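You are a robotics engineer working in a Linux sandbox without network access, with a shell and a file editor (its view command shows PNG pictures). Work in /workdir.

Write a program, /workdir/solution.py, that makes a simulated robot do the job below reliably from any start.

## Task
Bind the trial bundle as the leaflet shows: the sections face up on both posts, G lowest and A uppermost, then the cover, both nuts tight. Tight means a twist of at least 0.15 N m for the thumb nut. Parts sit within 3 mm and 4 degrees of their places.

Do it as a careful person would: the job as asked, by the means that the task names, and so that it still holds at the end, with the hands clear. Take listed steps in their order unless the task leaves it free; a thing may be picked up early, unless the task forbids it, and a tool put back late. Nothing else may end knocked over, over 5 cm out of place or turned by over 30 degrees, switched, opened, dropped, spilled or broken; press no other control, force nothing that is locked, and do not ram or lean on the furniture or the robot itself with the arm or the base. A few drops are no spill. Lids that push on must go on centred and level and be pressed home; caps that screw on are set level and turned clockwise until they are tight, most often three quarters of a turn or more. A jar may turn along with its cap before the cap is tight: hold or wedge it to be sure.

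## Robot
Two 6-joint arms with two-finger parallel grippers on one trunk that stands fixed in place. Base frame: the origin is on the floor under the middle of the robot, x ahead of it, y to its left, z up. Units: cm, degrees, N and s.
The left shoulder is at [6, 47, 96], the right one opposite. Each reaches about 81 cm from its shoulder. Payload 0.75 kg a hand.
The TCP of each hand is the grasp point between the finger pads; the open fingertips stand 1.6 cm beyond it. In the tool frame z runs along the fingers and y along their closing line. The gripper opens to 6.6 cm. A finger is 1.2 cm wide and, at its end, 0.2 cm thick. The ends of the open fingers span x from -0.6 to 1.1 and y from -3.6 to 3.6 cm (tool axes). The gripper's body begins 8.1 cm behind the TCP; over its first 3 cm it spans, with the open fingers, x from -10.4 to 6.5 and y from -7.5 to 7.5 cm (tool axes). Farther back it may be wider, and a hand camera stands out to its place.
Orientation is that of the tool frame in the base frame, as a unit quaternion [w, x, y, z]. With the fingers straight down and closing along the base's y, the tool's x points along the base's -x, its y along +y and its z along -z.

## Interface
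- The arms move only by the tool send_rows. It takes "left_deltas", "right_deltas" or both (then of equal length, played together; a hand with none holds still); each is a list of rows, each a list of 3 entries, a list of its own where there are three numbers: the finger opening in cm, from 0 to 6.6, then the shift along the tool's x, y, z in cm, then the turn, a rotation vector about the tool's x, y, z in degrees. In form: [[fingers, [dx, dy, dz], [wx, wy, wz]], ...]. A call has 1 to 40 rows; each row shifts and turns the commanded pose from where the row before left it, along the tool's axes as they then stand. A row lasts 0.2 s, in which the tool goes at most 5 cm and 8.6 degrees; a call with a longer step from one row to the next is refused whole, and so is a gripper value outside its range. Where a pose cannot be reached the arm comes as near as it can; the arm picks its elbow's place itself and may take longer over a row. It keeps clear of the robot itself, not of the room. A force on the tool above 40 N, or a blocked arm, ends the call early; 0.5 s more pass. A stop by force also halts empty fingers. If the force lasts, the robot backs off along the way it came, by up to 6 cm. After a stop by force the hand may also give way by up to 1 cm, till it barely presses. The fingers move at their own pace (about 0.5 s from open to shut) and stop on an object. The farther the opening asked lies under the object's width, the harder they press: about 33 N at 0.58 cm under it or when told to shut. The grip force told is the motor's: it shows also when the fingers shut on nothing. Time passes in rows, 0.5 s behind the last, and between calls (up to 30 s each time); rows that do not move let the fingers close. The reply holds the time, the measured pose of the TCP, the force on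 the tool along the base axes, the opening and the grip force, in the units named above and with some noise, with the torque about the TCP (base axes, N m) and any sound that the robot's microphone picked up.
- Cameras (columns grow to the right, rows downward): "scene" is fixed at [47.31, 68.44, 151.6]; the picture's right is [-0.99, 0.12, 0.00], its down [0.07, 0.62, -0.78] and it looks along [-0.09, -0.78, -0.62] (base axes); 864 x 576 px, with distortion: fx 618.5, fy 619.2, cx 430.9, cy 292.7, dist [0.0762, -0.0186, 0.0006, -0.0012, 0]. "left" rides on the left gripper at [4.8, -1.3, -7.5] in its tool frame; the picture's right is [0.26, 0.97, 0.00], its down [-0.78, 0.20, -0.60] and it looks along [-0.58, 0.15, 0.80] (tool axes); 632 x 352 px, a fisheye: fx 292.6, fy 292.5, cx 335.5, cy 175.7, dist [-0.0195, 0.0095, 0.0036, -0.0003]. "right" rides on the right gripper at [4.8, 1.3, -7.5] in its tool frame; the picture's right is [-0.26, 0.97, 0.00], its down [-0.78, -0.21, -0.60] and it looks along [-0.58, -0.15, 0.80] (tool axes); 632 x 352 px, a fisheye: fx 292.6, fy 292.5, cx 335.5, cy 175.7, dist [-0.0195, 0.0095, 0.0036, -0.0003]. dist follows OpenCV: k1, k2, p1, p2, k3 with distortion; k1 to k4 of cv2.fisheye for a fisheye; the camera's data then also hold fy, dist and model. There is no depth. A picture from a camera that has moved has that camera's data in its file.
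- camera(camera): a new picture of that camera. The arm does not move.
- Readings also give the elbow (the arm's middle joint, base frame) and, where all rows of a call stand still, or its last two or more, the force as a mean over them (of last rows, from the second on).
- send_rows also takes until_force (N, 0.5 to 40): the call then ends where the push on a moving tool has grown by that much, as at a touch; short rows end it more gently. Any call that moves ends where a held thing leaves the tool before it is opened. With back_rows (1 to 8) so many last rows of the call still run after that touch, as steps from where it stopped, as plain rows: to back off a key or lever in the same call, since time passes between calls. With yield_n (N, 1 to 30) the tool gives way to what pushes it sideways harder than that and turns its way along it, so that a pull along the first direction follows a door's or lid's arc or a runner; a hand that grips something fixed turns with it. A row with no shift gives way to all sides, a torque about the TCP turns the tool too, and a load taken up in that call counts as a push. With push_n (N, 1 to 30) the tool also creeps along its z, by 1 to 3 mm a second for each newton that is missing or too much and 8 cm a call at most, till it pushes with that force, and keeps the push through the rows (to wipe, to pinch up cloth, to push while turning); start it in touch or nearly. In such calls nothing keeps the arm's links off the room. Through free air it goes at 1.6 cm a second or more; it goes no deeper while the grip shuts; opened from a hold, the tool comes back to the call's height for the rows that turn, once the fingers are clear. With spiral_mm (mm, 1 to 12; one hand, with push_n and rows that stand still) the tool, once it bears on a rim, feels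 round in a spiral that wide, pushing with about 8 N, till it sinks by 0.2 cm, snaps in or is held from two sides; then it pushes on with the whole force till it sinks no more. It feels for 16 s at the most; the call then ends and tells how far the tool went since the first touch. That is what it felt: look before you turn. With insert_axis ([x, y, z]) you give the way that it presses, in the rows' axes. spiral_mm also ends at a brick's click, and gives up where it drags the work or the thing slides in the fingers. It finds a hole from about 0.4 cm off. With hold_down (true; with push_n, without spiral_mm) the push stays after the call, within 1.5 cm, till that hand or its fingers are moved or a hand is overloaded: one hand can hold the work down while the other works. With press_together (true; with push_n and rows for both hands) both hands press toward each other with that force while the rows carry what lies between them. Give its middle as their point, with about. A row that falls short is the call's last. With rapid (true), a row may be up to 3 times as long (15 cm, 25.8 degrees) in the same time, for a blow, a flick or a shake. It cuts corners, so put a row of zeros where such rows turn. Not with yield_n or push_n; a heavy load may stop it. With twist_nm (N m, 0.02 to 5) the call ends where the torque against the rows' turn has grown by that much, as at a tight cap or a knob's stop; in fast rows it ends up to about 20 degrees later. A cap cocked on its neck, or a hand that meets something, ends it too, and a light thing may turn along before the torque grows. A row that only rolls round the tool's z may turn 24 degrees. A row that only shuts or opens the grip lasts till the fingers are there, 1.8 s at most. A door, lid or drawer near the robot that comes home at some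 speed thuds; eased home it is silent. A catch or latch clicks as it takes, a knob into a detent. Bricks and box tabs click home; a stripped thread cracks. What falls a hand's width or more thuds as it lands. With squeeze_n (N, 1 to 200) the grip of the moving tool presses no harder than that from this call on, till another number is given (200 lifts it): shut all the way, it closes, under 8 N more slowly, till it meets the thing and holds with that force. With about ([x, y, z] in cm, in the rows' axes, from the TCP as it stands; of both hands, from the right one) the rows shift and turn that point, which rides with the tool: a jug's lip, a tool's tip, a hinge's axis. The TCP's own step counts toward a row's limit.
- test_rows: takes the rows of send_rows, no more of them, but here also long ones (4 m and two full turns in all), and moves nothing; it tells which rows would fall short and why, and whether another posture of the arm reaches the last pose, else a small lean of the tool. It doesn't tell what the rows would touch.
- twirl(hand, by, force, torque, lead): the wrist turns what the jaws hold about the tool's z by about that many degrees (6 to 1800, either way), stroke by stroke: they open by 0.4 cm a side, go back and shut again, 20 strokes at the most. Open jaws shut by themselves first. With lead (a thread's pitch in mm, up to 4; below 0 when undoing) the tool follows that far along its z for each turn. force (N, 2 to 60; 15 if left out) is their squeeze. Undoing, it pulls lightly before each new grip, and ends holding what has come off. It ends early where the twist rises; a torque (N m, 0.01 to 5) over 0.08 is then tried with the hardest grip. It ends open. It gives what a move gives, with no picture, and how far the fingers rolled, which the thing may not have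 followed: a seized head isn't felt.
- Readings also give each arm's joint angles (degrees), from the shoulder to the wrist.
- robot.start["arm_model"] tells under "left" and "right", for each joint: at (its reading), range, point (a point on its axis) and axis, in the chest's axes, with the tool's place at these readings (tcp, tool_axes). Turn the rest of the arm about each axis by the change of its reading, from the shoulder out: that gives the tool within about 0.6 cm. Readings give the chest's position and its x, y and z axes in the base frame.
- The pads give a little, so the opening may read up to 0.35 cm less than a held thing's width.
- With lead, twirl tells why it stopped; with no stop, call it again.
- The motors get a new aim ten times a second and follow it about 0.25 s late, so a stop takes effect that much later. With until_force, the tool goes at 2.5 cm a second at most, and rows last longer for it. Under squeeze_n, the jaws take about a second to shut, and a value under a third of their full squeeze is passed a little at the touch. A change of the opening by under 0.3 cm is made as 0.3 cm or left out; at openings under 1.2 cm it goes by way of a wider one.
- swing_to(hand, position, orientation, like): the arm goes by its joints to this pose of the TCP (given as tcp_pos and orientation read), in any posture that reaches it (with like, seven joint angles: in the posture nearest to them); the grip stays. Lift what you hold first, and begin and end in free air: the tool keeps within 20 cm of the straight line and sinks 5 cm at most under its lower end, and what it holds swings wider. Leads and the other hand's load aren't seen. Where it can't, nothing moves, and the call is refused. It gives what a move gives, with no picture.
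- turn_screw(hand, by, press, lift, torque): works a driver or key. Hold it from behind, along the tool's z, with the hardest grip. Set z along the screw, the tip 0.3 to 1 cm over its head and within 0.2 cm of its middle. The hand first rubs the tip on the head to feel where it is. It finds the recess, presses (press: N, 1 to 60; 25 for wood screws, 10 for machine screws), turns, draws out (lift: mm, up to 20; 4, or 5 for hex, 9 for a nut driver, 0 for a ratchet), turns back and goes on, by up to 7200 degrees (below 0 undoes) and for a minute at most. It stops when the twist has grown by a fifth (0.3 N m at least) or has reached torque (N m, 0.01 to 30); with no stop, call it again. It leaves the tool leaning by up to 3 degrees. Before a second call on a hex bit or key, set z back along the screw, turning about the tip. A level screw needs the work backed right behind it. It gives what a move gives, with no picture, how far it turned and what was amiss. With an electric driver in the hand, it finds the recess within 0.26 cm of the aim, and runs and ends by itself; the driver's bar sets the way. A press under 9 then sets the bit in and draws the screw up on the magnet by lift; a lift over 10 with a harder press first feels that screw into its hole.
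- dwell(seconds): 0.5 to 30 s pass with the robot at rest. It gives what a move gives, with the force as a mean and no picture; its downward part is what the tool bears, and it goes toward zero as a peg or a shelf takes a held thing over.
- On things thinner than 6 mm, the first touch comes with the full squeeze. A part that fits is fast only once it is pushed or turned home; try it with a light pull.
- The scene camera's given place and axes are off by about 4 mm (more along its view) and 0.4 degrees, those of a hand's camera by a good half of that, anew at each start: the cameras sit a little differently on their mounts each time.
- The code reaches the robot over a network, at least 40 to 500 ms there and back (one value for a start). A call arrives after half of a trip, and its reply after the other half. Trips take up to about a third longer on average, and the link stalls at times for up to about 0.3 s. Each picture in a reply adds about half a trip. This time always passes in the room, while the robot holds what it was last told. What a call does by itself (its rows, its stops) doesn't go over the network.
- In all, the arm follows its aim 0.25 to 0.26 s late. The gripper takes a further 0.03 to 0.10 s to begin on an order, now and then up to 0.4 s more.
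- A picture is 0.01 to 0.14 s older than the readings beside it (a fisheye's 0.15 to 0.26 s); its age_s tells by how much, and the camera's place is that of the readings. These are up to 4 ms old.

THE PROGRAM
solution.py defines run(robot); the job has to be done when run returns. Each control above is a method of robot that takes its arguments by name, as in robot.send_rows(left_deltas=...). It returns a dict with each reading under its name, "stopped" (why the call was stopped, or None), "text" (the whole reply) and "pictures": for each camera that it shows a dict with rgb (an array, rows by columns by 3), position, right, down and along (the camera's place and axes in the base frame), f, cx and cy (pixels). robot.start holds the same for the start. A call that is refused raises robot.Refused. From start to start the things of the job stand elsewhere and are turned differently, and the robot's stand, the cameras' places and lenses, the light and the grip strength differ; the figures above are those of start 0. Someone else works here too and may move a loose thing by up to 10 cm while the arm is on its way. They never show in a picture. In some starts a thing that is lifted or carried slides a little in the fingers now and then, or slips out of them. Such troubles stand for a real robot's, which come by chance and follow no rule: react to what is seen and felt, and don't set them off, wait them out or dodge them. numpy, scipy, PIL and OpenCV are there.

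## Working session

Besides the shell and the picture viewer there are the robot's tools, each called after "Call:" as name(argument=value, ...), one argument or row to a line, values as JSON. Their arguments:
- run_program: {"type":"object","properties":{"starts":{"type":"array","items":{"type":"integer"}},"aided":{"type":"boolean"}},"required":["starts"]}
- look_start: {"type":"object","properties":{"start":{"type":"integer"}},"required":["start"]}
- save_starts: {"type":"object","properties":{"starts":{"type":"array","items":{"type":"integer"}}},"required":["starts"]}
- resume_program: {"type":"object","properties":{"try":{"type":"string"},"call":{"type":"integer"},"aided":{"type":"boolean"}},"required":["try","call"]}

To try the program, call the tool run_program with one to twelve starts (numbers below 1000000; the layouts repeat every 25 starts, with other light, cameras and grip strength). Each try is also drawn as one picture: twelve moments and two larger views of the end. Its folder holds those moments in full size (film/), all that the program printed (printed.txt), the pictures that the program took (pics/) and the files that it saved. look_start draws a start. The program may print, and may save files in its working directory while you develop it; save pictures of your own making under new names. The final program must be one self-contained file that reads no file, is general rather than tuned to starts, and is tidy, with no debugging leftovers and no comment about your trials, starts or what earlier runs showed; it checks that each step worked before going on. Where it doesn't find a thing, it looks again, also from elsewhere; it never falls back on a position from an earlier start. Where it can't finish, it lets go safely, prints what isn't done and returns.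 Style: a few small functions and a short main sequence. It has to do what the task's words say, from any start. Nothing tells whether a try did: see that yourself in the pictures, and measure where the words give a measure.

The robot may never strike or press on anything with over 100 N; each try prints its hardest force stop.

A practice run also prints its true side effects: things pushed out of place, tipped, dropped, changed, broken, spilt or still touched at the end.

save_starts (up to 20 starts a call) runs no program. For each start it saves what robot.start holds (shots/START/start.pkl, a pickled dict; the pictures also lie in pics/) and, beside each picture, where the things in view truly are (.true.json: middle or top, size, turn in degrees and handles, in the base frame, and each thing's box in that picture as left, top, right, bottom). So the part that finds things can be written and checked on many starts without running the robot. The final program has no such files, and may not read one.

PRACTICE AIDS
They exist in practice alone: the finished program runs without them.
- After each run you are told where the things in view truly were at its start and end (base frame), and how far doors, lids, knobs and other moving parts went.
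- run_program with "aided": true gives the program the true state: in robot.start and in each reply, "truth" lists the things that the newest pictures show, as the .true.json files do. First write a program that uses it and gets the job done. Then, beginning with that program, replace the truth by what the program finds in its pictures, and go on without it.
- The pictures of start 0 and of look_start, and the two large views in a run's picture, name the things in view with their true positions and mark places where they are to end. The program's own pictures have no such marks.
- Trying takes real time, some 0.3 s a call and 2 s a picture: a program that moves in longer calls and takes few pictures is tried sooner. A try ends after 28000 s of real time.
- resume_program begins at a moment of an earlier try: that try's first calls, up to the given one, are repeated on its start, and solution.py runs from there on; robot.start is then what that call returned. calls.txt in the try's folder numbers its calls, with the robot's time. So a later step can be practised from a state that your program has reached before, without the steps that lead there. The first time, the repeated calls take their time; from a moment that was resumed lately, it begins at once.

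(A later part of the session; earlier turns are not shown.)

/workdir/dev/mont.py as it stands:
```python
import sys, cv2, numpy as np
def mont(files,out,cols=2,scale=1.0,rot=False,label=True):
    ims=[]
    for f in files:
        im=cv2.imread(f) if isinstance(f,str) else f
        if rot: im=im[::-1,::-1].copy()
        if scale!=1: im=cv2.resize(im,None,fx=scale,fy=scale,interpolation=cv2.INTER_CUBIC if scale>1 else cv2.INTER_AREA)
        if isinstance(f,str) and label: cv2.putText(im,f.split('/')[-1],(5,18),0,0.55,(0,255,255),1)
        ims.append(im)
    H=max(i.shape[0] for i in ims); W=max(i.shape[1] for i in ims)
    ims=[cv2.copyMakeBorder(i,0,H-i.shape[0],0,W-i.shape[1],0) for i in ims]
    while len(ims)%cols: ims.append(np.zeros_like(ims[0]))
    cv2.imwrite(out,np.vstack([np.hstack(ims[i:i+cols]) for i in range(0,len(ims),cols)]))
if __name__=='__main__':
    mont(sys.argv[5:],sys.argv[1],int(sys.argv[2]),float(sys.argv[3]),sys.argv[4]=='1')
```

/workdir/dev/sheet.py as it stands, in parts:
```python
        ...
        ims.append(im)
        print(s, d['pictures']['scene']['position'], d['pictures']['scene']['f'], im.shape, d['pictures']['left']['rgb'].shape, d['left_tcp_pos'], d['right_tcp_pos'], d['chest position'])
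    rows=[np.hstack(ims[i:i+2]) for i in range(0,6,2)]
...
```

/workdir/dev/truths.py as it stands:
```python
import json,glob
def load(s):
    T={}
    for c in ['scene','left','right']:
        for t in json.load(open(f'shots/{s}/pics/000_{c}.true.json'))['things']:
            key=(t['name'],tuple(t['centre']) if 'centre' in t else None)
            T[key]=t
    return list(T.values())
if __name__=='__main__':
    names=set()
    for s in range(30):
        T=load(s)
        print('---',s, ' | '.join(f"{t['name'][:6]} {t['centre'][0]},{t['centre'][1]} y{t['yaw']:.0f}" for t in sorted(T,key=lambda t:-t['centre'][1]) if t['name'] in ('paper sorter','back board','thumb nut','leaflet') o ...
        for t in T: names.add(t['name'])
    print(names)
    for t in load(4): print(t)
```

View /workdir/view/a.png

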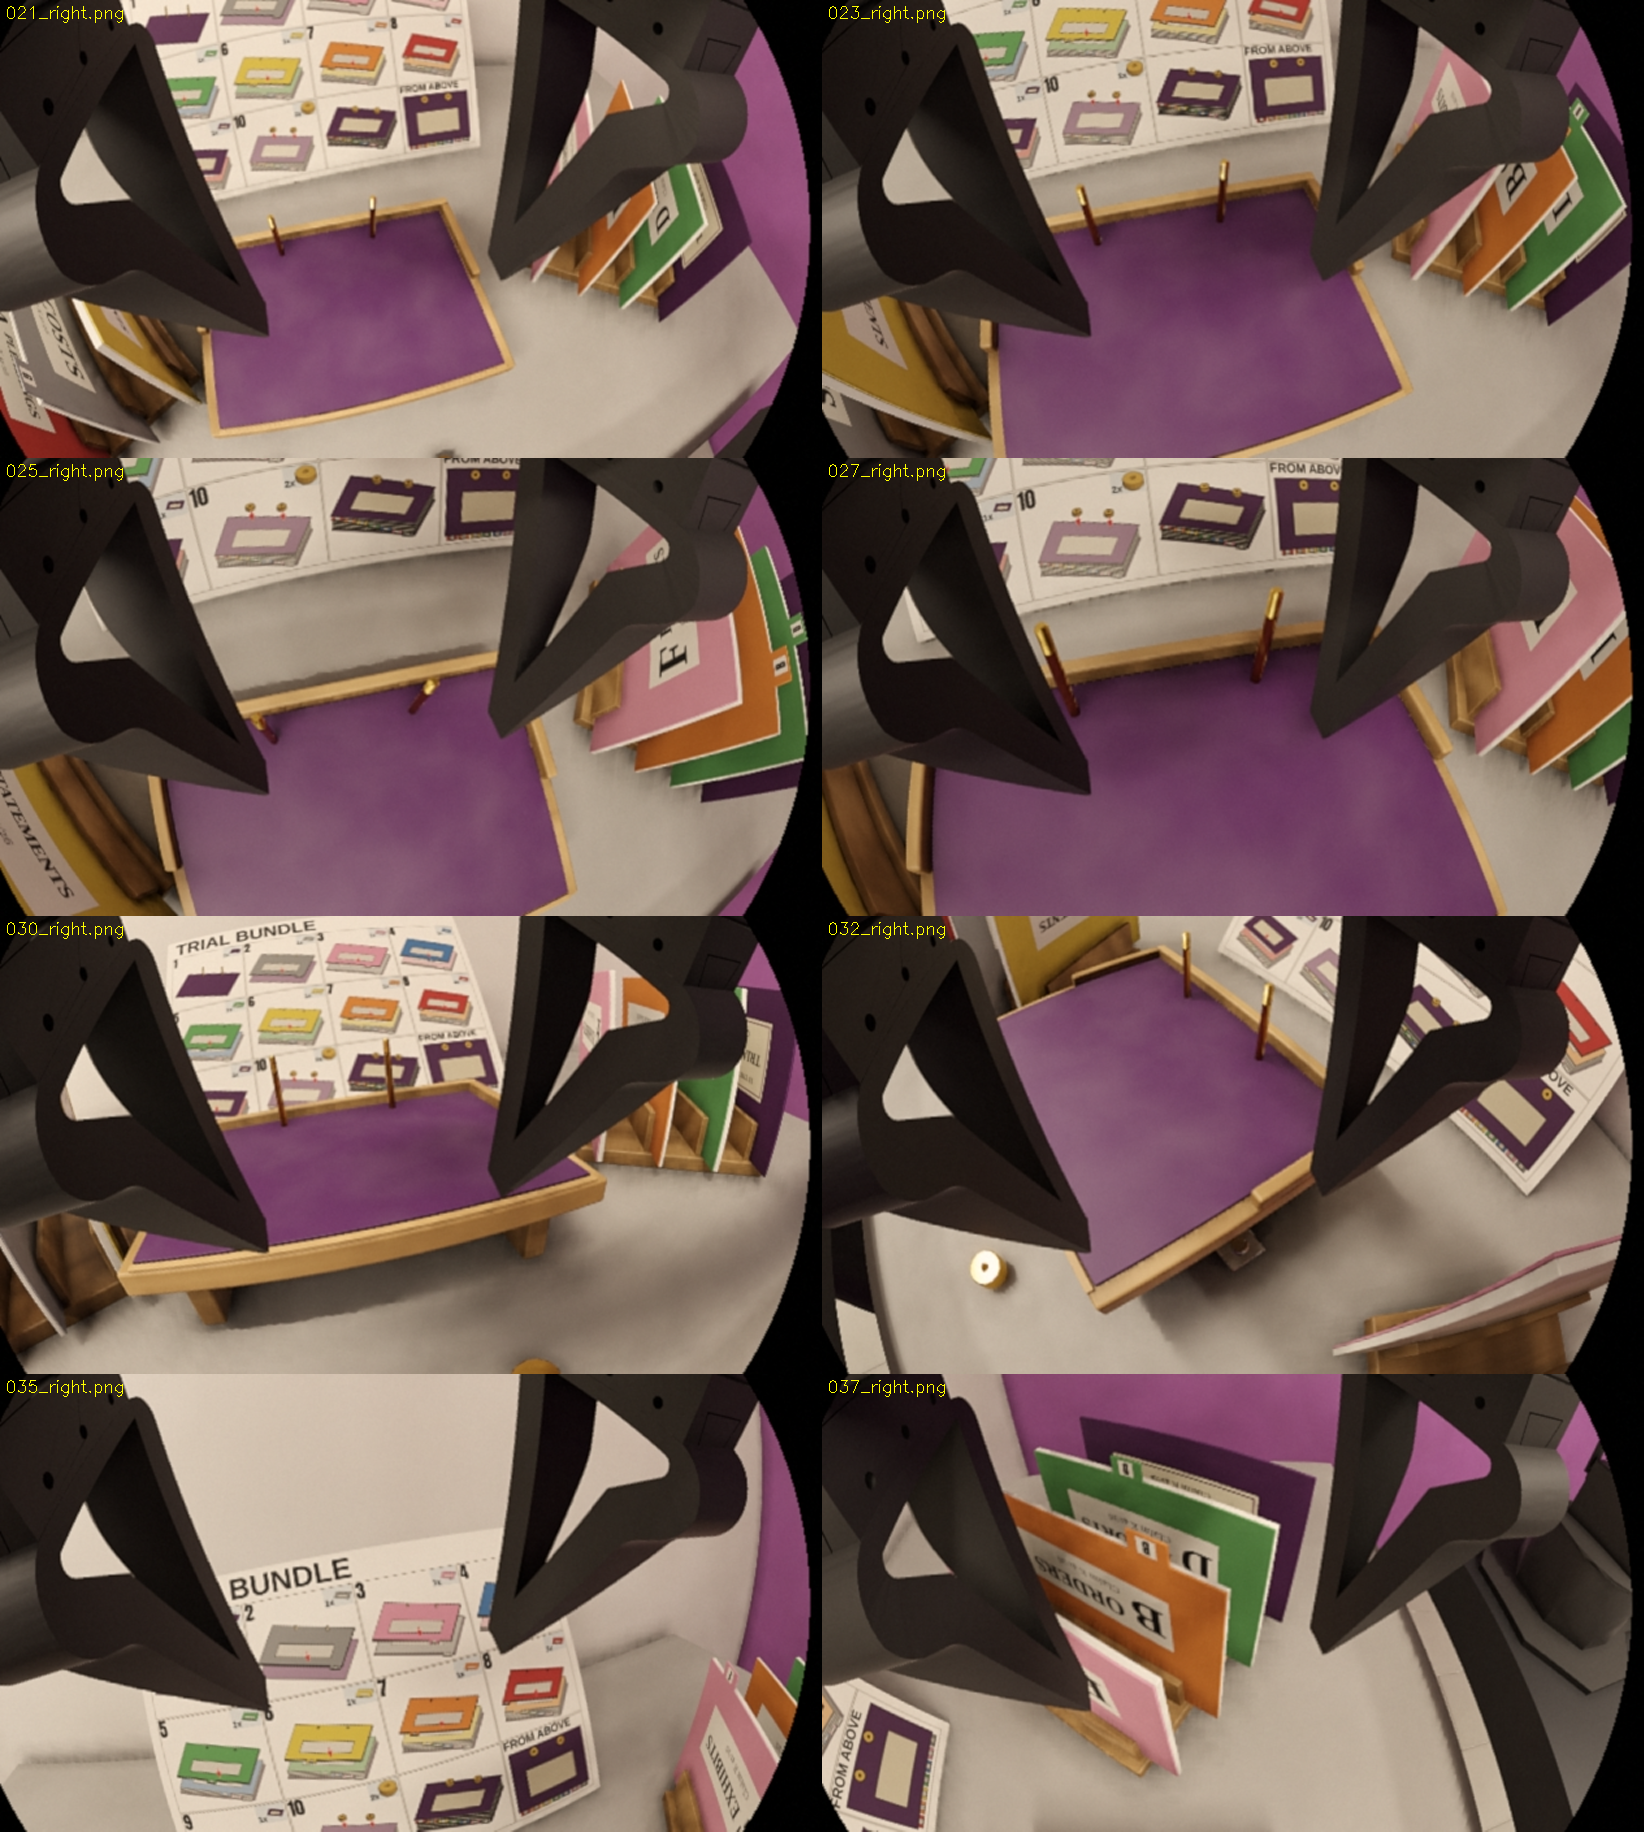

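```bash
cd /workdir
cat > dev/kin.py <<'EOF'
import numpy as np
from scipy.spatial.transform import Rotation as Rot
def rx(a): return Rot.from_euler('x',a,degrees=True).as_matrix()
def ry(a): return Rot.from_euler('y',a,degrees=True).as_matrix()
def rz(a): return Rot.from_euler('z',a,degrees=True).as_matrix()
SH={'left':np.array([6,47,96.]),'right':np.array([6,-47,96.])}
SG={'left':-1,'right':1}
TOOL=ry(90)
LO=np.array([-175,-104,2,-175,-105,-175.]);HI=np.array([175,70,178,175,126,175.])
def fk(h,q):
    s=SG[h]
    R=rz(s*q[0])@ry(q[1]); e=SH[h]+R@[5.955,0,30]
    R=R@ry(q[2]-90); w=e+R@[30,0,0]
    R=R@rx(s*q[3])@ry(q[4])@rx(s*q[5])@TOOL
    T=np.eye(4);T[:3,:3]=R;T[:3,3]=w+20*R[:,2]
    return T
def ik(h,T):
    s=SG[h]; w=T[:3,3]-20*T[:3,2]-SH[h]
    a=np.hypot(5.955,30); off=np.degrees(np.arctan2(5.955,30)); d=np.linalg.norm(w)
    if d>a+30: return []
    yaw=np.degrees(np.arctan2(w[1],w[0])); r=np.hypot(w[0],w[1])
    q2=np.degrees(np.arctan2(r,w[2])-np.arccos((a*a+d*d-900)/(2*a*d)))-off
    q3=180-np.degrees(np.arccos((a*a+900-d*d)/(60*a)))+off
    M=(rz(yaw)@ry(q2+q3-90)).T@T[:3,:3]@TOOL.T
    e=Rot.from_matrix(M).as_euler('XYX',degrees=True)
    out=[]
    for u in (e,[e[0]+180,-e[1],e[2]+180]):
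        q=np.array([s*yaw,q2,q3,s*u[0],u[1],s*u[2]]); q=(q+180)%360-180
        if np.all(q>=LO) and np.all(q<=HI): out.append(q)
    return out
if __name__=='__main__':
    import pickle
    for s in (0,1,4):
        d=pickle.load(open(f'shots/{s}/start.pkl','rb'))
        for h in SH:
            m=d['arm_model'][h]; q=np.delete(m['at'],2); T=fk(h,q)
            print(h,np.round(T[:3,3]-[0,0,96]-m['tcp'],3),np.round(T[:3,:3].T-m['tool_axes'],3).ravel(),np.round(ik(h,T),1))
    for x,y in [(59.7,-16),(59.7,-24),(54.7,-11),(59.7,-11),(54.7,-6),(49.7,-11)]:
        for tilt in range(0,40):
            yaw=np.degrees(np.arctan2(y+47,x-6))
            T=np.eye(4);T[:3,:3]=rz(yaw)@ry(-tilt)@np.diag([-1,1,-1.]);T[:3,3]=[x,y,86.2]
            q=ik('right',T)
            if q: print(x,y,tilt,np.round(q[0]));break
EOF
python3 dev/kin.py
```

```text
left [-0.011  0.003 -0.025] [ 0.     0.001  0.001  0.001 -0.     0.    -0.001  0.    -0.   ] [[34.6  3.6 90.2  0.1 86.9 34.5]]
right [-0.013 -0.005 -0.027] [-0.    -0.001  0.001 -0.001  0.    -0.    -0.001 -0.    -0.   ] [[-36.2   2.4  88.3  -0.2  91.4 -36.2]]
left [-0.006  0.007 -0.027] [ 0.     0.001  0.001  0.001  0.     0.    -0.001  0.     0.   ] [[52.2 18.6 75.2  0.1 87.  52.1]]
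right [-0.008 -0.004 -0.026] [ 0.    -0.001  0.001 -0.001 -0.     0.    -0.001  0.    -0.   ] [[41.6 11.7 85.  -0.  84.  41.5]]
left [-0.003  0.005 -0.021] [ 0.     0.001  0.001  0.001  0.    -0.    -0.001 -0.    -0.   ] [[51.3 14.2 81.7 -0.  84.9 51.3]]
right [-0.008  0.003 -0.029] [-0.    -0.001  0.001 -0.001 -0.     0.    -0.001  0.     0.   ] [[-43.7   3.4  98.7  -0.   80.1 -43.7]]
59.7 -16 7 [30. 65. 20.  0. 88.  0.]
59.7 -24 0 [23. 57. 35.  0. 88.  0.]
54.7 -11 3 [36. 64. 21.  0. 92.  0.]
59.7 -11 14 [34. 69. 13.  0. 84.  0.]
54.7 -6 12 [40. 64. 22.  0. 82.  0.]
49.7 -11 0 [39. 50. 48.  0. 82.  0.]
```

```bash
cd /workdir && python3 - <<'EOF'
import cv2, numpy as np
a=cv2.imread('runs/004_start4/pics/027_right.png')[::-1,::-1]
b=cv2.imread('runs/004_start4/pics/032_right.png')[::-1,::-1]
A=cv2.resize(a[90:210,150:400],None,fx=5,fy=5,interpolation=cv2.INTER_CUBIC)
B=cv2.resize(b[0:130,150:400],None,fx=5,fy=5,interpolation=cv2.INTER_CUBIC)
cv2.imwrite('view/a.png',np.vstack([A,B]))
EOF
```

```text
(no output)
```

View /workdir/view/a.png

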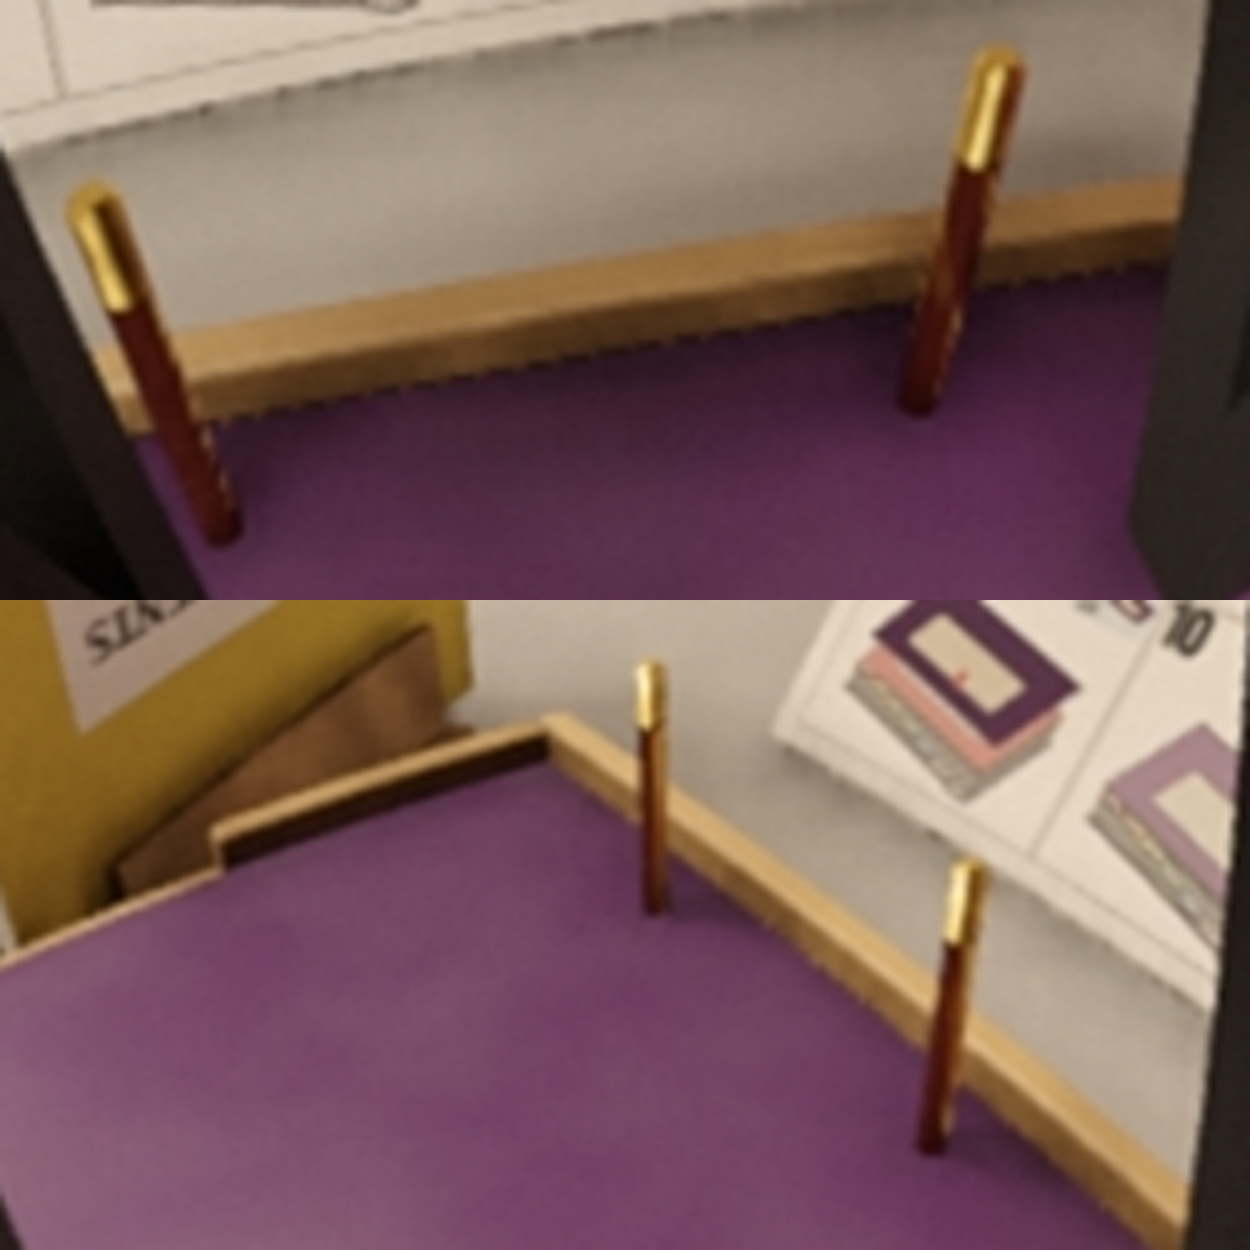

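```bash
cd /workdir && cat > dev/cam.py <<'EOF'
import numpy as np, cv2, json
from scipy.spatial.transform import Rotation as Rot
def loadpic(path):
    p=json.load(open(path.replace('.png','.json')))
    p={k:(np.array(v,float) if isinstance(v,list) else v) for k,v in p.items()}
    p['rgb']=cv2.imread(path)[:,:,::-1].copy(); return p
def campose(p):
    T=np.eye(4); R=np.array([p['right'],p['down'],p['along']]).T
    T[:3,:3]=Rot.from_matrix(R).as_matrix(); T[:3,3]=p['position']; return T
def proj_c(p,X):
    d=p['dist']
    if p['model']=='fisheye':
        r=np.hypot(X[...,0],X[...,1])+1e-9; t=np.arctan2(r,X[...,2]); t2=t*t
        k=t*(1+t2*(d[0]+t2*(d[1]+t2*(d[2]+t2*d[3]))))/r
        x,y=X[...,0]*k,X[...,1]*k
    else:
        a,b=X[...,0]/X[...,2],X[...,1]/X[...,2]; r2=a*a+b*b
        k=1+r2*(d[0]+r2*(d[1]+r2*d[4]))
        x=a*k+2*d[2]*a*b+d[3]*(r2+2*a*a); y=b*k+d[2]*(r2+2*b*b)+2*d[3]*a*b
    return np.stack([p['f']*x+p['cx'],p['fy']*y+p['cy']],-1)
def proj(p,X,T=None):
    T=campose(p) if T is None else T
    return proj_c(p,(np.asarray(X,float)-T[:3,3])@T[:3,:3])
def seg(a,b,n=20): return np.linspace(a,b,n)
def draw(im,p,segs,T=None,scale=1,col=(0,255,0)):
    for a,b in segs:
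        uv=(proj(p,seg(a,b),T)+.5)*scale-.5
        cv2.polylines(im,[np.round(np.clip(uv,-1e4,1e4)*16).astype(np.int32)],False,col,1,cv2.LINE_AA,4)
def rect(x0,x1,y0,y1,z):
    c=[(x0,y0,z),(x1,y0,z),(x1,y1,z),(x0,y1,z)]
    return [(np.array(c[i],float),np.array(c[(i+1)%4],float)) for i in range(4)]
EOF
cat > dev/o1.py <<'EOF'
import sys; sys.path.insert(0,'dev')
from cam import *; from mont import mont
ims=[]
for n in ['021_right','023_right','025_right','027_right','030_right','032_right']:
    p=loadpic(f'runs/004_start4/pics/{n}.png'); im=p['rgb'][:,:,::-1].copy()
    S=rect(43.5-7.7,43.5+7.7,-20-10.8,-20+10.8,80.2)+[(np.array([49.7,y,80.2]),np.array([49.7,y,85.4])) for y in (-16,-24)]
    draw(im,p,S); ims.append(im)
mont(ims,'view/a.png',2,1,True)
EOF
python3 dev/o1.py
```

```text
(no output)
```

View /workdir/view/a.png

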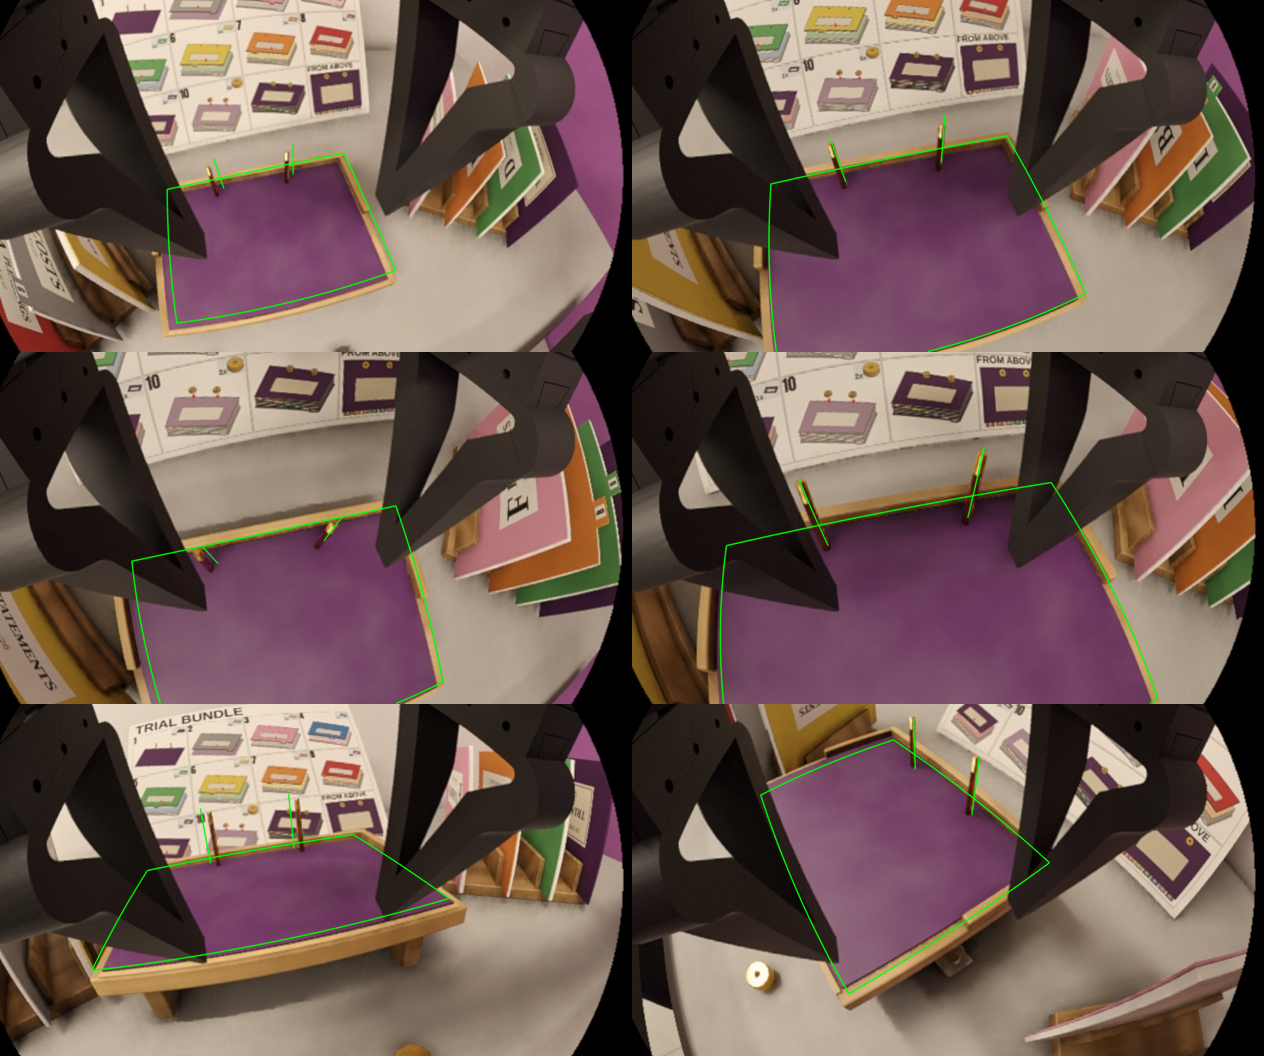

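```bash
cd /workdir && cat > dev/topdown.py <<'EOF'
import sys; sys.path.insert(0,'dev')
from cam import *; from mont import mont
import pickle
def top(p,z,k=4,x=(0,85),y=(-75,45)):
    X,Y=np.meshgrid(np.arange(x[1],x[0],-1/k),np.arange(y[1],y[0],-1/k),indexing='ij')
    uv=proj(p,np.stack([X,Y,np.full_like(X,z)],-1)).astype(np.float32)
    im=cv2.remap(p['rgb'][:,:,::-1],uv[...,0],uv[...,1],cv2.INTER_LINEAR)
    for gx in range(10,85,10): cv2.line(im,(0,int((x[1]-gx)*k)),(12,int((x[1]-gx)*k)),(0,255,255),1); cv2.putText(im,str(gx),(13,int((x[1]-gx)*k)+4),0,.35,(0,255,255))
    for gy in range(-70,45,10): cv2.line(im,(int((y[1]-gy)*k),0),(int((y[1]-gy)*k),8),(0,255,255),1); cv2.putText(im,str(gy),(int((y[1]-gy)*k)-8,18),0,.35,(0,255,255))
    return im
if __name__=='__main__':
    ims=[]
    for s in [0,25,11,12,13,20,22,23,24,19,18,7]:
        p=pickle.load(open(f'shots/{s}/start.pkl','rb'))['pictures']['scene']
        im=top(p,80.2); cv2.putText(im,str(s),(400,320),0,1,(0,0,255),2); ims.append(im)
    mont(ims,'view/a.png',3)
EOF
python3 dev/topdown.py
```

```text
(no output)
```

View /workdir/view/a.png

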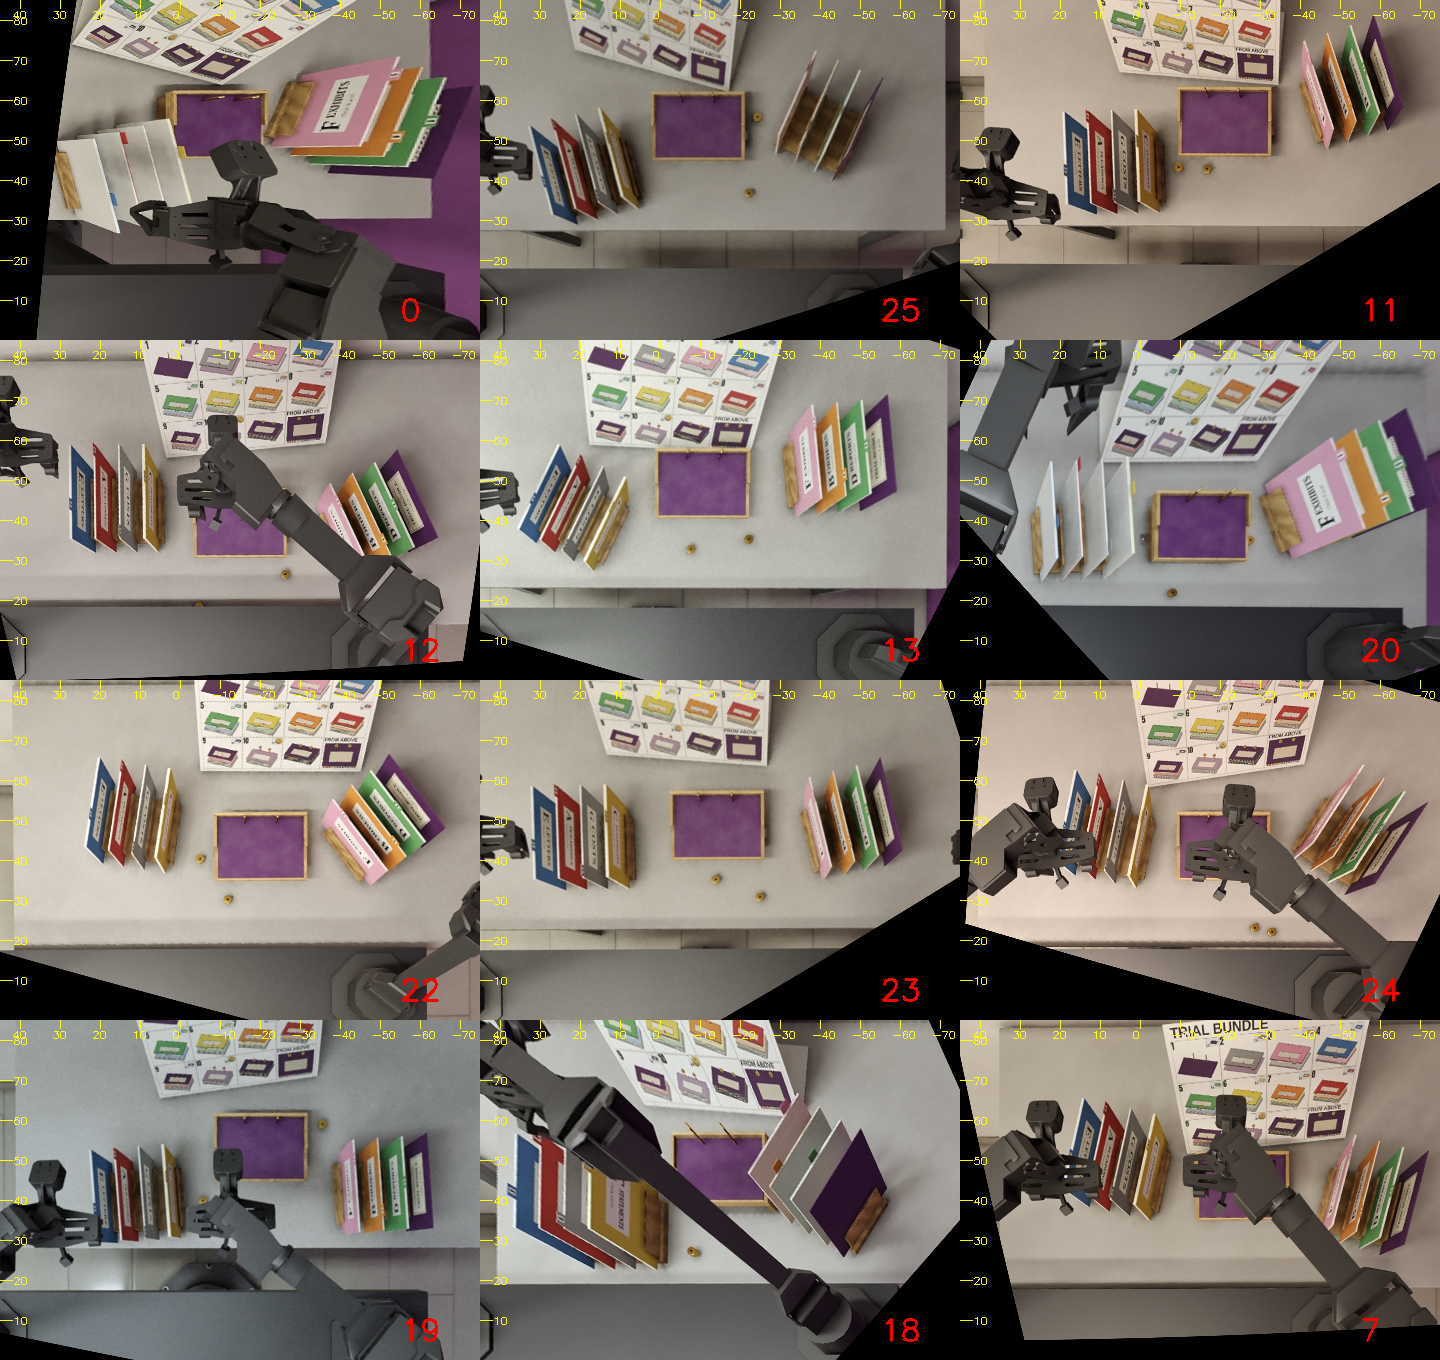

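```bash
cd /workdir
cat > dev/lib0.py <<'EOF'
import sys; sys.path.insert(0,'/workdir/dev')
import numpy as np, pickle
from scipy.spatial.transform import Rotation as Rot
from kin import *
np.set_printoptions(precision=2,suppress=True,linewidth=200)
def pose(R,p):
    T=np.eye(4);T[:3,:3]=R;T[:3,3]=p;return T
def shift(x=0,y=0,z=0): return pose(np.eye(3),[x,y,z])
def turn(v): return pose(Rot.from_rotvec(v,degrees=True).as_matrix(),[0,0,0])
def rotvec(T): return Rot.from_matrix(T[:3,:3]).as_rotvec(degrees=True)
inv=np.linalg.inv
DOWN=np.diag([-1.,1,-1])
def quat(T):
    q=Rot.from_matrix(T[:3,:3]).as_quat(); return [float(v) for v in (q[3],q[0],q[1],q[2])]
LOG=[]
class Arm:
    def __init__(s,robot,h):
        s.robot=robot;s.h=h;s.read(robot.start);s.aim=s.pose.copy();s.grip=s.width
    def read(s,r):
        h=s.h;q=r[h+'_orientation']
        s.pose=pose(Rot.from_quat([q[1],q[2],q[3],q[0]]).as_matrix(),r[h+'_tcp_pos'])
        s.q=np.delete(r[h+'_joint angles'],2); s.width=r[h+'_gripper_width']; s.force=np.array(r[h+'_wrist_force']); s.r=r
        if r['stopped']: print('STOPPED',r['stopped'])
        if hasattr(s,'aim'): LOG.append((h,s.aim.copy(),{k:v for k,v in r.items() if k not in('pictures','truth')}))
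        return r
    def swing(s,T,like=None):
        kw={} if like is None else dict(like=[float(v) for v in np.insert(like,2,0)])
        r=s.robot.swing_to(hand=s.h,position=[float(v) for v in T[:3,3]],orientation=quat(T),**kw); s.aim=T.copy(); return s.read(r)
    def rows(s,Ts,grip=None,step=2.,deg=6.,still=0,**kw):
        if grip is not None: s.grip=grip
        rows=[];A=s.aim
        for B in Ts:
            D=inv(A)@B; n=int(max(1,np.ceil(np.linalg.norm(D[:3,3])/step),np.ceil(np.linalg.norm(rotvec(D))/deg)))
            P=np.eye(4)
            for i in range(1,n+1):
                Q=shift(*D[:3,3]*i/n)@turn(rotvec(D)*i/n); d=inv(P)@Q; P=Q
                rows.append([float(s.grip),d[:3,3].tolist(),rotvec(d).tolist()])
            A=B
        rows+=[[float(s.grip),[0,0,0],[0,0,0]]]*still
        s.aim=A.copy()
        for i in range(0,len(rows),40):
            r=s.read(s.robot.send_rows(**{s.h+'_deltas':rows[i:i+40]},**kw))
            if r['stopped']: break
        return r
    def err(s,T): return T[:3,3]-s.pose[:3,3], Rot.from_matrix(T[:3,:3]@s.pose[:3,:3].T).as_rotvec(degrees=True)
    def settle(s,T,tol=.12,n=5):
        for i in range(n):
            dp,dr=s.err(T)
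            if np.linalg.norm(dp)<tol and np.linalg.norm(dr)<tol*5: break
            s.rows([pose(Rot.from_rotvec(dr,degrees=True).as_matrix()@s.aim[:3,:3],s.aim[:3,3]+dp)])
        print(s.h,'settled',i,*s.err(T),'q',s.q)
    def jaws(s,g,**kw):
        r=s.rows([],grip=g,still=1,**kw); print(s.h,'jaws',g,s.width,r[s.h+'_grasp_force']); return r
    def test(s,T):
        D=inv(s.aim)@T
        return s.robot.test_rows(**{s.h+'_deltas':[[float(s.grip),D[:3,3].tolist(),rotvec(D).tolist()]]})['text'][-300:]
CAMP={'left':np.array([4.8,-1.3,-7.5]),'right':np.array([4.8,1.3,-7.5])}
CAMR={'left':np.array([[.26,.97,0],[-.78,.2,-.6],[-.58,.15,.8]]).T,'right':np.array([[-.26,.97,0],[-.78,-.21,-.6],[-.58,-.15,.8]]).T}
CAM={h:pose(Rot.from_matrix(CAMR[h]).as_matrix(),CAMP[h]) for h in CAMP}
def lookpose(h,eye,at,roll=0,up=(0,0,1)):
    z=np.subtract(at,eye);z=z/np.linalg.norm(z);x=np.cross(up,z);x/=np.linalg.norm(x);y=np.cross(z,x)
    return pose(np.array([x,y,z]).T@rz(roll),eye)@inv(CAM[h])
def snap(robot,c,wait=True):
    if wait: robot.dwell(seconds=0.5)
    r=robot.camera(camera=c); LOG.append(('pic',c,{k:v for k,v in r['pictures'][c].items()},r.get('truth'))); return r
def dump(): pickle.dump(LOG,open('log.pkl','wb'))
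def thing(robot,name): return [t for t in robot.start['truth'] if t['name'].startswith(name)][0]
EOF
cat > solution.py <<'EOF'
import sys; sys.path.insert(0,'/workdir/dev')
from lib0 import *
def run(robot):
    try: main(robot)
    finally: dump()
def main(robot):
    L,R=Arm(robot,'left'),Arm(robot,'right')
    t=thing(robot,'exhibits'); c=np.array(t['centre']); bx,by=43.5,-20
    G=pose(rz(t['yaw'])@DOWN,[c[0],c[1],90.2-1.0])
    R.swing(G@shift(z=-12)); R.jaws(3.5); R.settle(G@shift(z=-12)); snap(robot,'right')
    R.rows([R.aim@shift(z=7)]); R.settle(G@shift(z=-5)); snap(robot,'right')
    R.rows([R.aim@shift(z=5)],step=1); R.settle(G); snap(robot,'right'); snap(robot,'scene')
    R.jaws(0); snap(robot,'right')
    R.rows([R.aim@shift(z=-6)],step=1); print(R.force,R.width); r=snap(robot,'right'); print([t for t in r['truth'] if t['name'][:3] in('exh','pap')])
    R.rows([R.aim@shift(z=-12)]); r=snap(robot,'scene')
    FLAT=np.array([[0,1,0],[0,0,1],[1,0,0.]]).T
    P=pose(ry(8)@FLAT,[bx-6.5,by,100])
    print(R.q,ik('right',P)); print(R.test(P))
    R.swing(P); print(R.q); r=snap(robot,'scene'); print([t for t in r['truth'] if t['name'][:3] in('exh','pap')])
    P=pose(ry(8)@FLAT,[bx-6.5-3,by,90]); R.rows([P]); R.settle(P); snap(robot,'right'); r=snap(robot,'scene'); print([t for t in r['truth'] if t['name'][:3] in('exh','pap')])
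    for z in (88,86,85,84,83): print(z,R.test(pose(ry(8)@FLAT,[bx-11.5,by,z])), R.test(pose(FLAT,[bx-11.5,by,z])))
    for eye,at,roll in [([bx+1,by+16,102],[bx+2,by,86],0),([bx+1,by+12,96],[bx+2,by+2,87],0),([bx-1,by+10,104],[bx,by,87],0),([bx-1,by+10,104],[bx,by,87],180)]:
        T=lookpose('left',eye,at,roll); print(T[:3,3],ik('left',T))
        try: L.swing(T); snap(robot,'left')
        except robot.Refused as e: print(e)
    snap(robot,'scene')
EOF
```

```text
(no output)
```

Call:
run_program(
  starts=[4],
  aided=true,
)

```text
start 4: the program crashed; ended at 27 s after 30 calls; force stops 0; side effects: tb exhibits is still touched; picture: runs/005_start4/film.png
truly, at the start (base frame, cm): costs section middle [44.4, 4.7, 83.5], turned -145.0 degrees; exhibits section middle [52.2, -45.3, 83.5], turned -35.0 degrees; letters section middle [38.1, 13.7, 83.5], turned -145.0 degrees; reports section middle [45.9, -54.3, 83.5], turned -35.0 degrees; statements section middle [47.6, 0.2, 83.5], turned -145.0 degrees; orders section middle [49.1, -49.8, 83.5], turned -35.0 degrees; pleadings section middle [41.3, 9.2, 83.5], turned -145.0 degrees; front cover middle [42.7, -58.8, 83.1], turned -35.0 degrees; thumb nut middle [31.6, -11.5, 74.6], turned -71.0 degrees; thumb nut middle [29.5, -24.7, 74.6], turned 165.0 degrees; paper sorter middle [42.8, 7.0, 76.5], turned -55.0 degrees; paper sorter middle [47.5, -52.0, 76.5], turned -125.0 degrees; back board middle [43.5, -20.0, 82.7], turned -90.0 degrees
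truly, at the end (base frame, cm): costs section middle [44.4, 4.7, 83.5], turned -145.0 degrees; exhibits section middle [52.1, -45.4, 99.5], turned -36.0 degrees; letters section middle [38.1, 13.7, 83.5], turned -145.0 degrees; reports section middle [45.7, -54.5, 83.5], turned -35.0 degrees; statements section middle [47.6, 0.2, 83.5], turned -145.0 degrees; orders section middle [48.9, -50.0, 83.5], turned -35.0 degrees; pleadings section middle [41.3, 9.2, 83.5], turned -145.0 degrees; front cover middle [42.6, -59.0, 83.1], turned -35.0 degrees; thumb nut middle [31.6, -11.5, 74.6], turned -71.0 degrees; thumb nut middle [29.5, -24.7, 74.6], turned 165.0 degrees; paper sorter middle [42.8, 7.0, 76.5], turned -55.0 degrees; paper sorter middle [47.3, -52.2, 76.5], turned -125.0 degrees; back board middle [43.5, -20.0, 82.7], turned -90.0 degrees; leaflet middle [73.8, -21.6, 87.3], turned -87.0 degrees
right jaws 3.5 3.5 0.1
right settled 4 [-0.15 -0.05  0.01] [0.   0.   0.02] q [ 2.1 21.2 70.1  0.1 88.7 37.1]
right settled 1 [-0.09  0.02  0.03] [-0.12  0.4   0.17] q [ 2.  22.7 81.3  0.1 75.7 37.2]
right settled 1 [0.01 0.03 0.03] [-0.07  0.14  0.17] q [ 2.1 25.7 86.4  0.1 67.8 37.1]
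right jaws 0 0.49 33.3
[ 0.2  1.6 -6.3] 0.5
[{'name': 'exhibits section', 'centre': [51.7, -45.0, 86.8], 'size': [21.0, 16.2, 0.6], 'yaw': -35.0, 'tilt': 91, 'foot_top_z': [78.3, 95.2]}, {'name': 'paper sorter', 'centre': [47.3, -52.2, 76.5], 'size': [20.0, 16.0, 5.0], 'yaw': -125.0, 'tilt': 0, 'foot_top_z': [74.0, 79.0]}, {'name': 'paper sorter', 'centre': [42.8, 7.0, 76.5], 'size': [20.0, 16.0, 5.0], 'yaw': -55.0, 'tilt': 0, 'foot_top_z': [74.0, 79.0]}]
[ 2.1 23.4 59.2  0.2 99.8 37. ] [array([  67.48,    6.36,  131.86, -101.74,   69.12, -131.2 ]), array([ 67.48,   6.36, 131.86,  78.26, -69.12,  48.8 ])]
right hand would fall short: row 1 (row 1: joint 6 at its end (1 is at the shoulder); short by 8.6 cm and 27.0 degrees; another posture of the arm reaches the last pose)
Traceback (most recent call last):
  File "solution.py", line 4, in run
    try: main(robot)
         ~~~~^^^^^^^
  File "solution.py", line 19, in main
    R.swing(P); print(R.q); r=snap(robot,'scene'); print([t for t in r['truth'] if t['name'][:3] in('exh','pap')])
    ~~~~~~~^^^
  File "/workdir/dev/lib0.py", line 28, in swing
    r=s.robot.swing_to(hand=s.h,position=[float(v) for v in T[:3,3]],orientation=quat(T),**kw); s.aim=T.copy(); return s.read(r)
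Refused: it found no way there; nothing moved
```

```bash
cd /workdir && cat >> dev/lib0.py <<'EOF'
def sweep(A,T,q=None,**kw):
    q0=min(ik(A.h,A.aim),key=lambda q:np.abs(q-A.q).max())
    if q is None:
        S=ik(A.h,T)
        S=[q for q in S if q[4]*q0[4]>0] or S
        q=min(S,key=lambda q:np.abs(q-q0).max())
    n=int(np.abs(q-q0).max()/4)+2
    u=np.linspace(0,1,n+1)[1:]
    return A.rows([fk(A.h,q0+(q-q0)*t) for t in u],step=4.5,deg=8,**kw)
FLAT=np.array([[0,1,0],[0,0,1],[1,0,0.]]).T
EOF
tail -5 runs/005_start4/calls.txt
cat > solution.py <<'EOF'
import sys; sys.path.insert(0,'/workdir/dev')
from lib0 import *
def run(robot):
    try: main(robot)
    finally: dump()
def main(robot):
    L,R=Arm(robot,'left'),Arm(robot,'right'); R.grip=0
    bx,by=43.5,-20
    R.swing(R.pose@shift(z=-2))
    P=pose(ry(8)@FLAT,[bx-6.5,by,104])
    sweep(R,P); print(R.q,R.err(P)); r=snap(robot,'scene'); print([t for t in r['truth'] if t['name'][:3] in('exh','pap')])
    P=pose(ry(8)@FLAT,[bx-6.5-3,by,90]); R.rows([P]); R.settle(P); snap(robot,'right'); r=snap(robot,'scene'); print([t for t in r['truth'] if t['name'][:3] in('exh','pap')])
    for z in (88,86,85,84,83): print(z,R.test(pose(ry(8)@FLAT,[bx-11.5,by,z])), R.test(pose(FLAT,[bx-11.5,by,z])))
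    for eye,at,roll in [([bx+1,by+16,102],[bx+2,by,86],0),([bx+1,by+12,99],[bx+2,by+2,87],0),([bx-1,by+10,104],[bx,by,87],0),([bx-1,by+10,104],[bx,by,87],180)]:
        T=lookpose('left',eye,at,roll); print(T[:3,3],ik('left',T))
        try: L.swing(T); snap(robot,'left')
        except robot.Refused as e: print(e)
    snap(robot,'scene')
EOF
```

```text
25 23.2 s camera
26 25.1 s send_rows
27 26.2 s dwell
28 26.4 s camera
29 26.6 s test_rows
```

Call:
resume_program(
  try="runs/005_start4",
  call=27,
  aided=true,
)

```text
start 4: the program ran to its end; ended at 52 s after 29 calls; force stops 0; side effects: tb exhibits is still touched; picture: runs/006_start4/film.png
truly, at the start (base frame, cm): costs section middle [44.4, 4.7, 83.5], turned -145.0 degrees; exhibits section middle [52.2, -45.3, 83.5], turned -35.0 degrees; letters section middle [38.1, 13.7, 83.5], turned -145.0 degrees; reports section middle [45.9, -54.3, 83.5], turned -35.0 degrees; statements section middle [47.6, 0.2, 83.5], turned -145.0 degrees; orders section middle [49.1, -49.8, 83.5], turned -35.0 degrees; pleadings section middle [41.3, 9.2, 83.5], turned -145.0 degrees; front cover middle [42.7, -58.8, 83.1], turned -35.0 degrees; thumb nut middle [31.6, -11.5, 74.6], turned -71.0 degrees; thumb nut middle [29.5, -24.7, 74.6], turned 165.0 degrees; paper sorter middle [42.8, 7.0, 76.5], turned -55.0 degrees; paper sorter middle [47.5, -52.0, 76.5], turned -125.0 degrees; back board middle [43.5, -20.0, 82.7], turned -90.0 degrees
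truly, at the end (base frame, cm): costs section middle [44.4, 4.7, 83.5], turned -145.0 degrees; exhibits section middle [39.3, -18.6, 89.3], turned -86.0 degrees; letters section middle [38.1, 13.7, 83.5], turned -145.0 degrees; reports section middle [46.0, -57.1, 83.5], turned -29.0 degrees; statements section middle [47.6, 0.2, 83.5], turned -145.0 degrees; orders section middle [50.5, -53.2, 83.5], turned -29.0 degrees; pleadings section middle [41.3, 9.2, 83.5], turned -145.0 degrees; front cover middle [43.3, -61.8, 83.1], turned -29.0 degrees; thumb nut middle [31.6, -11.5, 74.6], turned -71.0 degrees; thumb nut middle [29.5, -24.7, 74.6], turned 165.0 degrees; back board middle [43.5, -20.0, 82.7], turned -90.0 degrees; paper sorter middle [42.8, 7.0, 76.5], turned -55.0 degrees; leaflet middle [73.8, -21.6, 87.3], turned -87.0 degrees; paper sorter middle [47.3, -54.7, 76.5], turned -119.0 degrees
: 'paper sorter', 'centre': [42.8, 7.0, 76.5], 'size': [20.0, 16.0, 5.0], 'yaw': -55.0, 'tilt': 0, 'foot_top_z': [74.0, 79.0]}]
right settled 1 [ 0.01 -0.04  0.06] [0.01 0.09 0.11] q [  73.1   24.5  135.2 -103.1   76.8 -110. ]
[{'name': 'exhibits section', 'centre': [39.3, -18.6, 89.3], 'size': [21.0, 16.2, 0.6], 'yaw': -86.0, 'tilt': 8, 'foot_top_z': [87.8, 90.9]}, {'name': 'paper sorter', 'centre': [42.8, 7.0, 76.5], 'size': [20.0, 16.0, 5.0], 'yaw': -55.0, 'tilt': 0, 'foot_top_z': [74.0, 79.0]}, {'name': 'paper sorter', 'centre': [47.3, -54.7, 76.5], 'size': [20.0, 16.0, 5.0], 'yaw': -119.0, 'tilt': 0, 'foot_top_z': [74.0, 79.0]}]
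88 every row is in reach every row is in reach
86 every row is in reach right hand would fall short: row 1 (row 1: the arm would meet the robot's body; short by 1.0 cm and 2.0 degrees; another posture of the arm reaches the last pose)
85 right hand would fall short: row 1 (row 1: the arm would meet the robot's body; short by 0.3 cm and 0.0 degrees; another posture of the arm reaches the last pose) right hand would fall short: row 1 (row 1: the arm would meet the robot's body; short by 1.8 cm and 2.0 degrees; no clear posture reaches the last pose from here; it does with the tool turned by [0.0, 15.0, 0.0] degrees about the base axes)
84 right hand would fall short: row 1 (row 1: the arm would meet the robot's body; short by 1.3 cm and 0.0 degrees; another posture of the arm reaches the last pose) right hand would fall short: row 1 (row 1: the arm would meet the robot's body; short by 2.7 cm and 3.0 degrees; no clear posture reaches the last pose from here; it does with the tool turned by [0.0, 15.0, 0.0] degrees about the base axes)
83 right hand would fall short: row 1 (row 1: the arm would meet the robot's body; short by 2.5 cm and 0.0 degrees; no clear posture reaches the last pose from here; it does with the tool turned by [0.0, 15.0, 0.0] degrees about the base axes) right hand would fall short: row 1 (row 1: the arm would meet the robot's body; short by 3.5 cm and 3.0 degrees; no clear posture reaches the last pose from here; it does with the tool turned by [0.0, 15.0, 0.0] degrees about the base axes)
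[44.91 -9.99 95.3 ] []
it found no way there; nothing moved
[ 45.07 -13.35  91.79] []
it found no way there; nothing moved
[ 42.95 -14.11  96.01] []
it found no way there; nothing moved
[ 42.96 -14.99  96.52] [array([51.16, 49.73, 53.02, 67.87, 32.96, 87.04]), array([  51.16,   49.73,   53.02, -112.13,  -32.96,  -92.96])]
```

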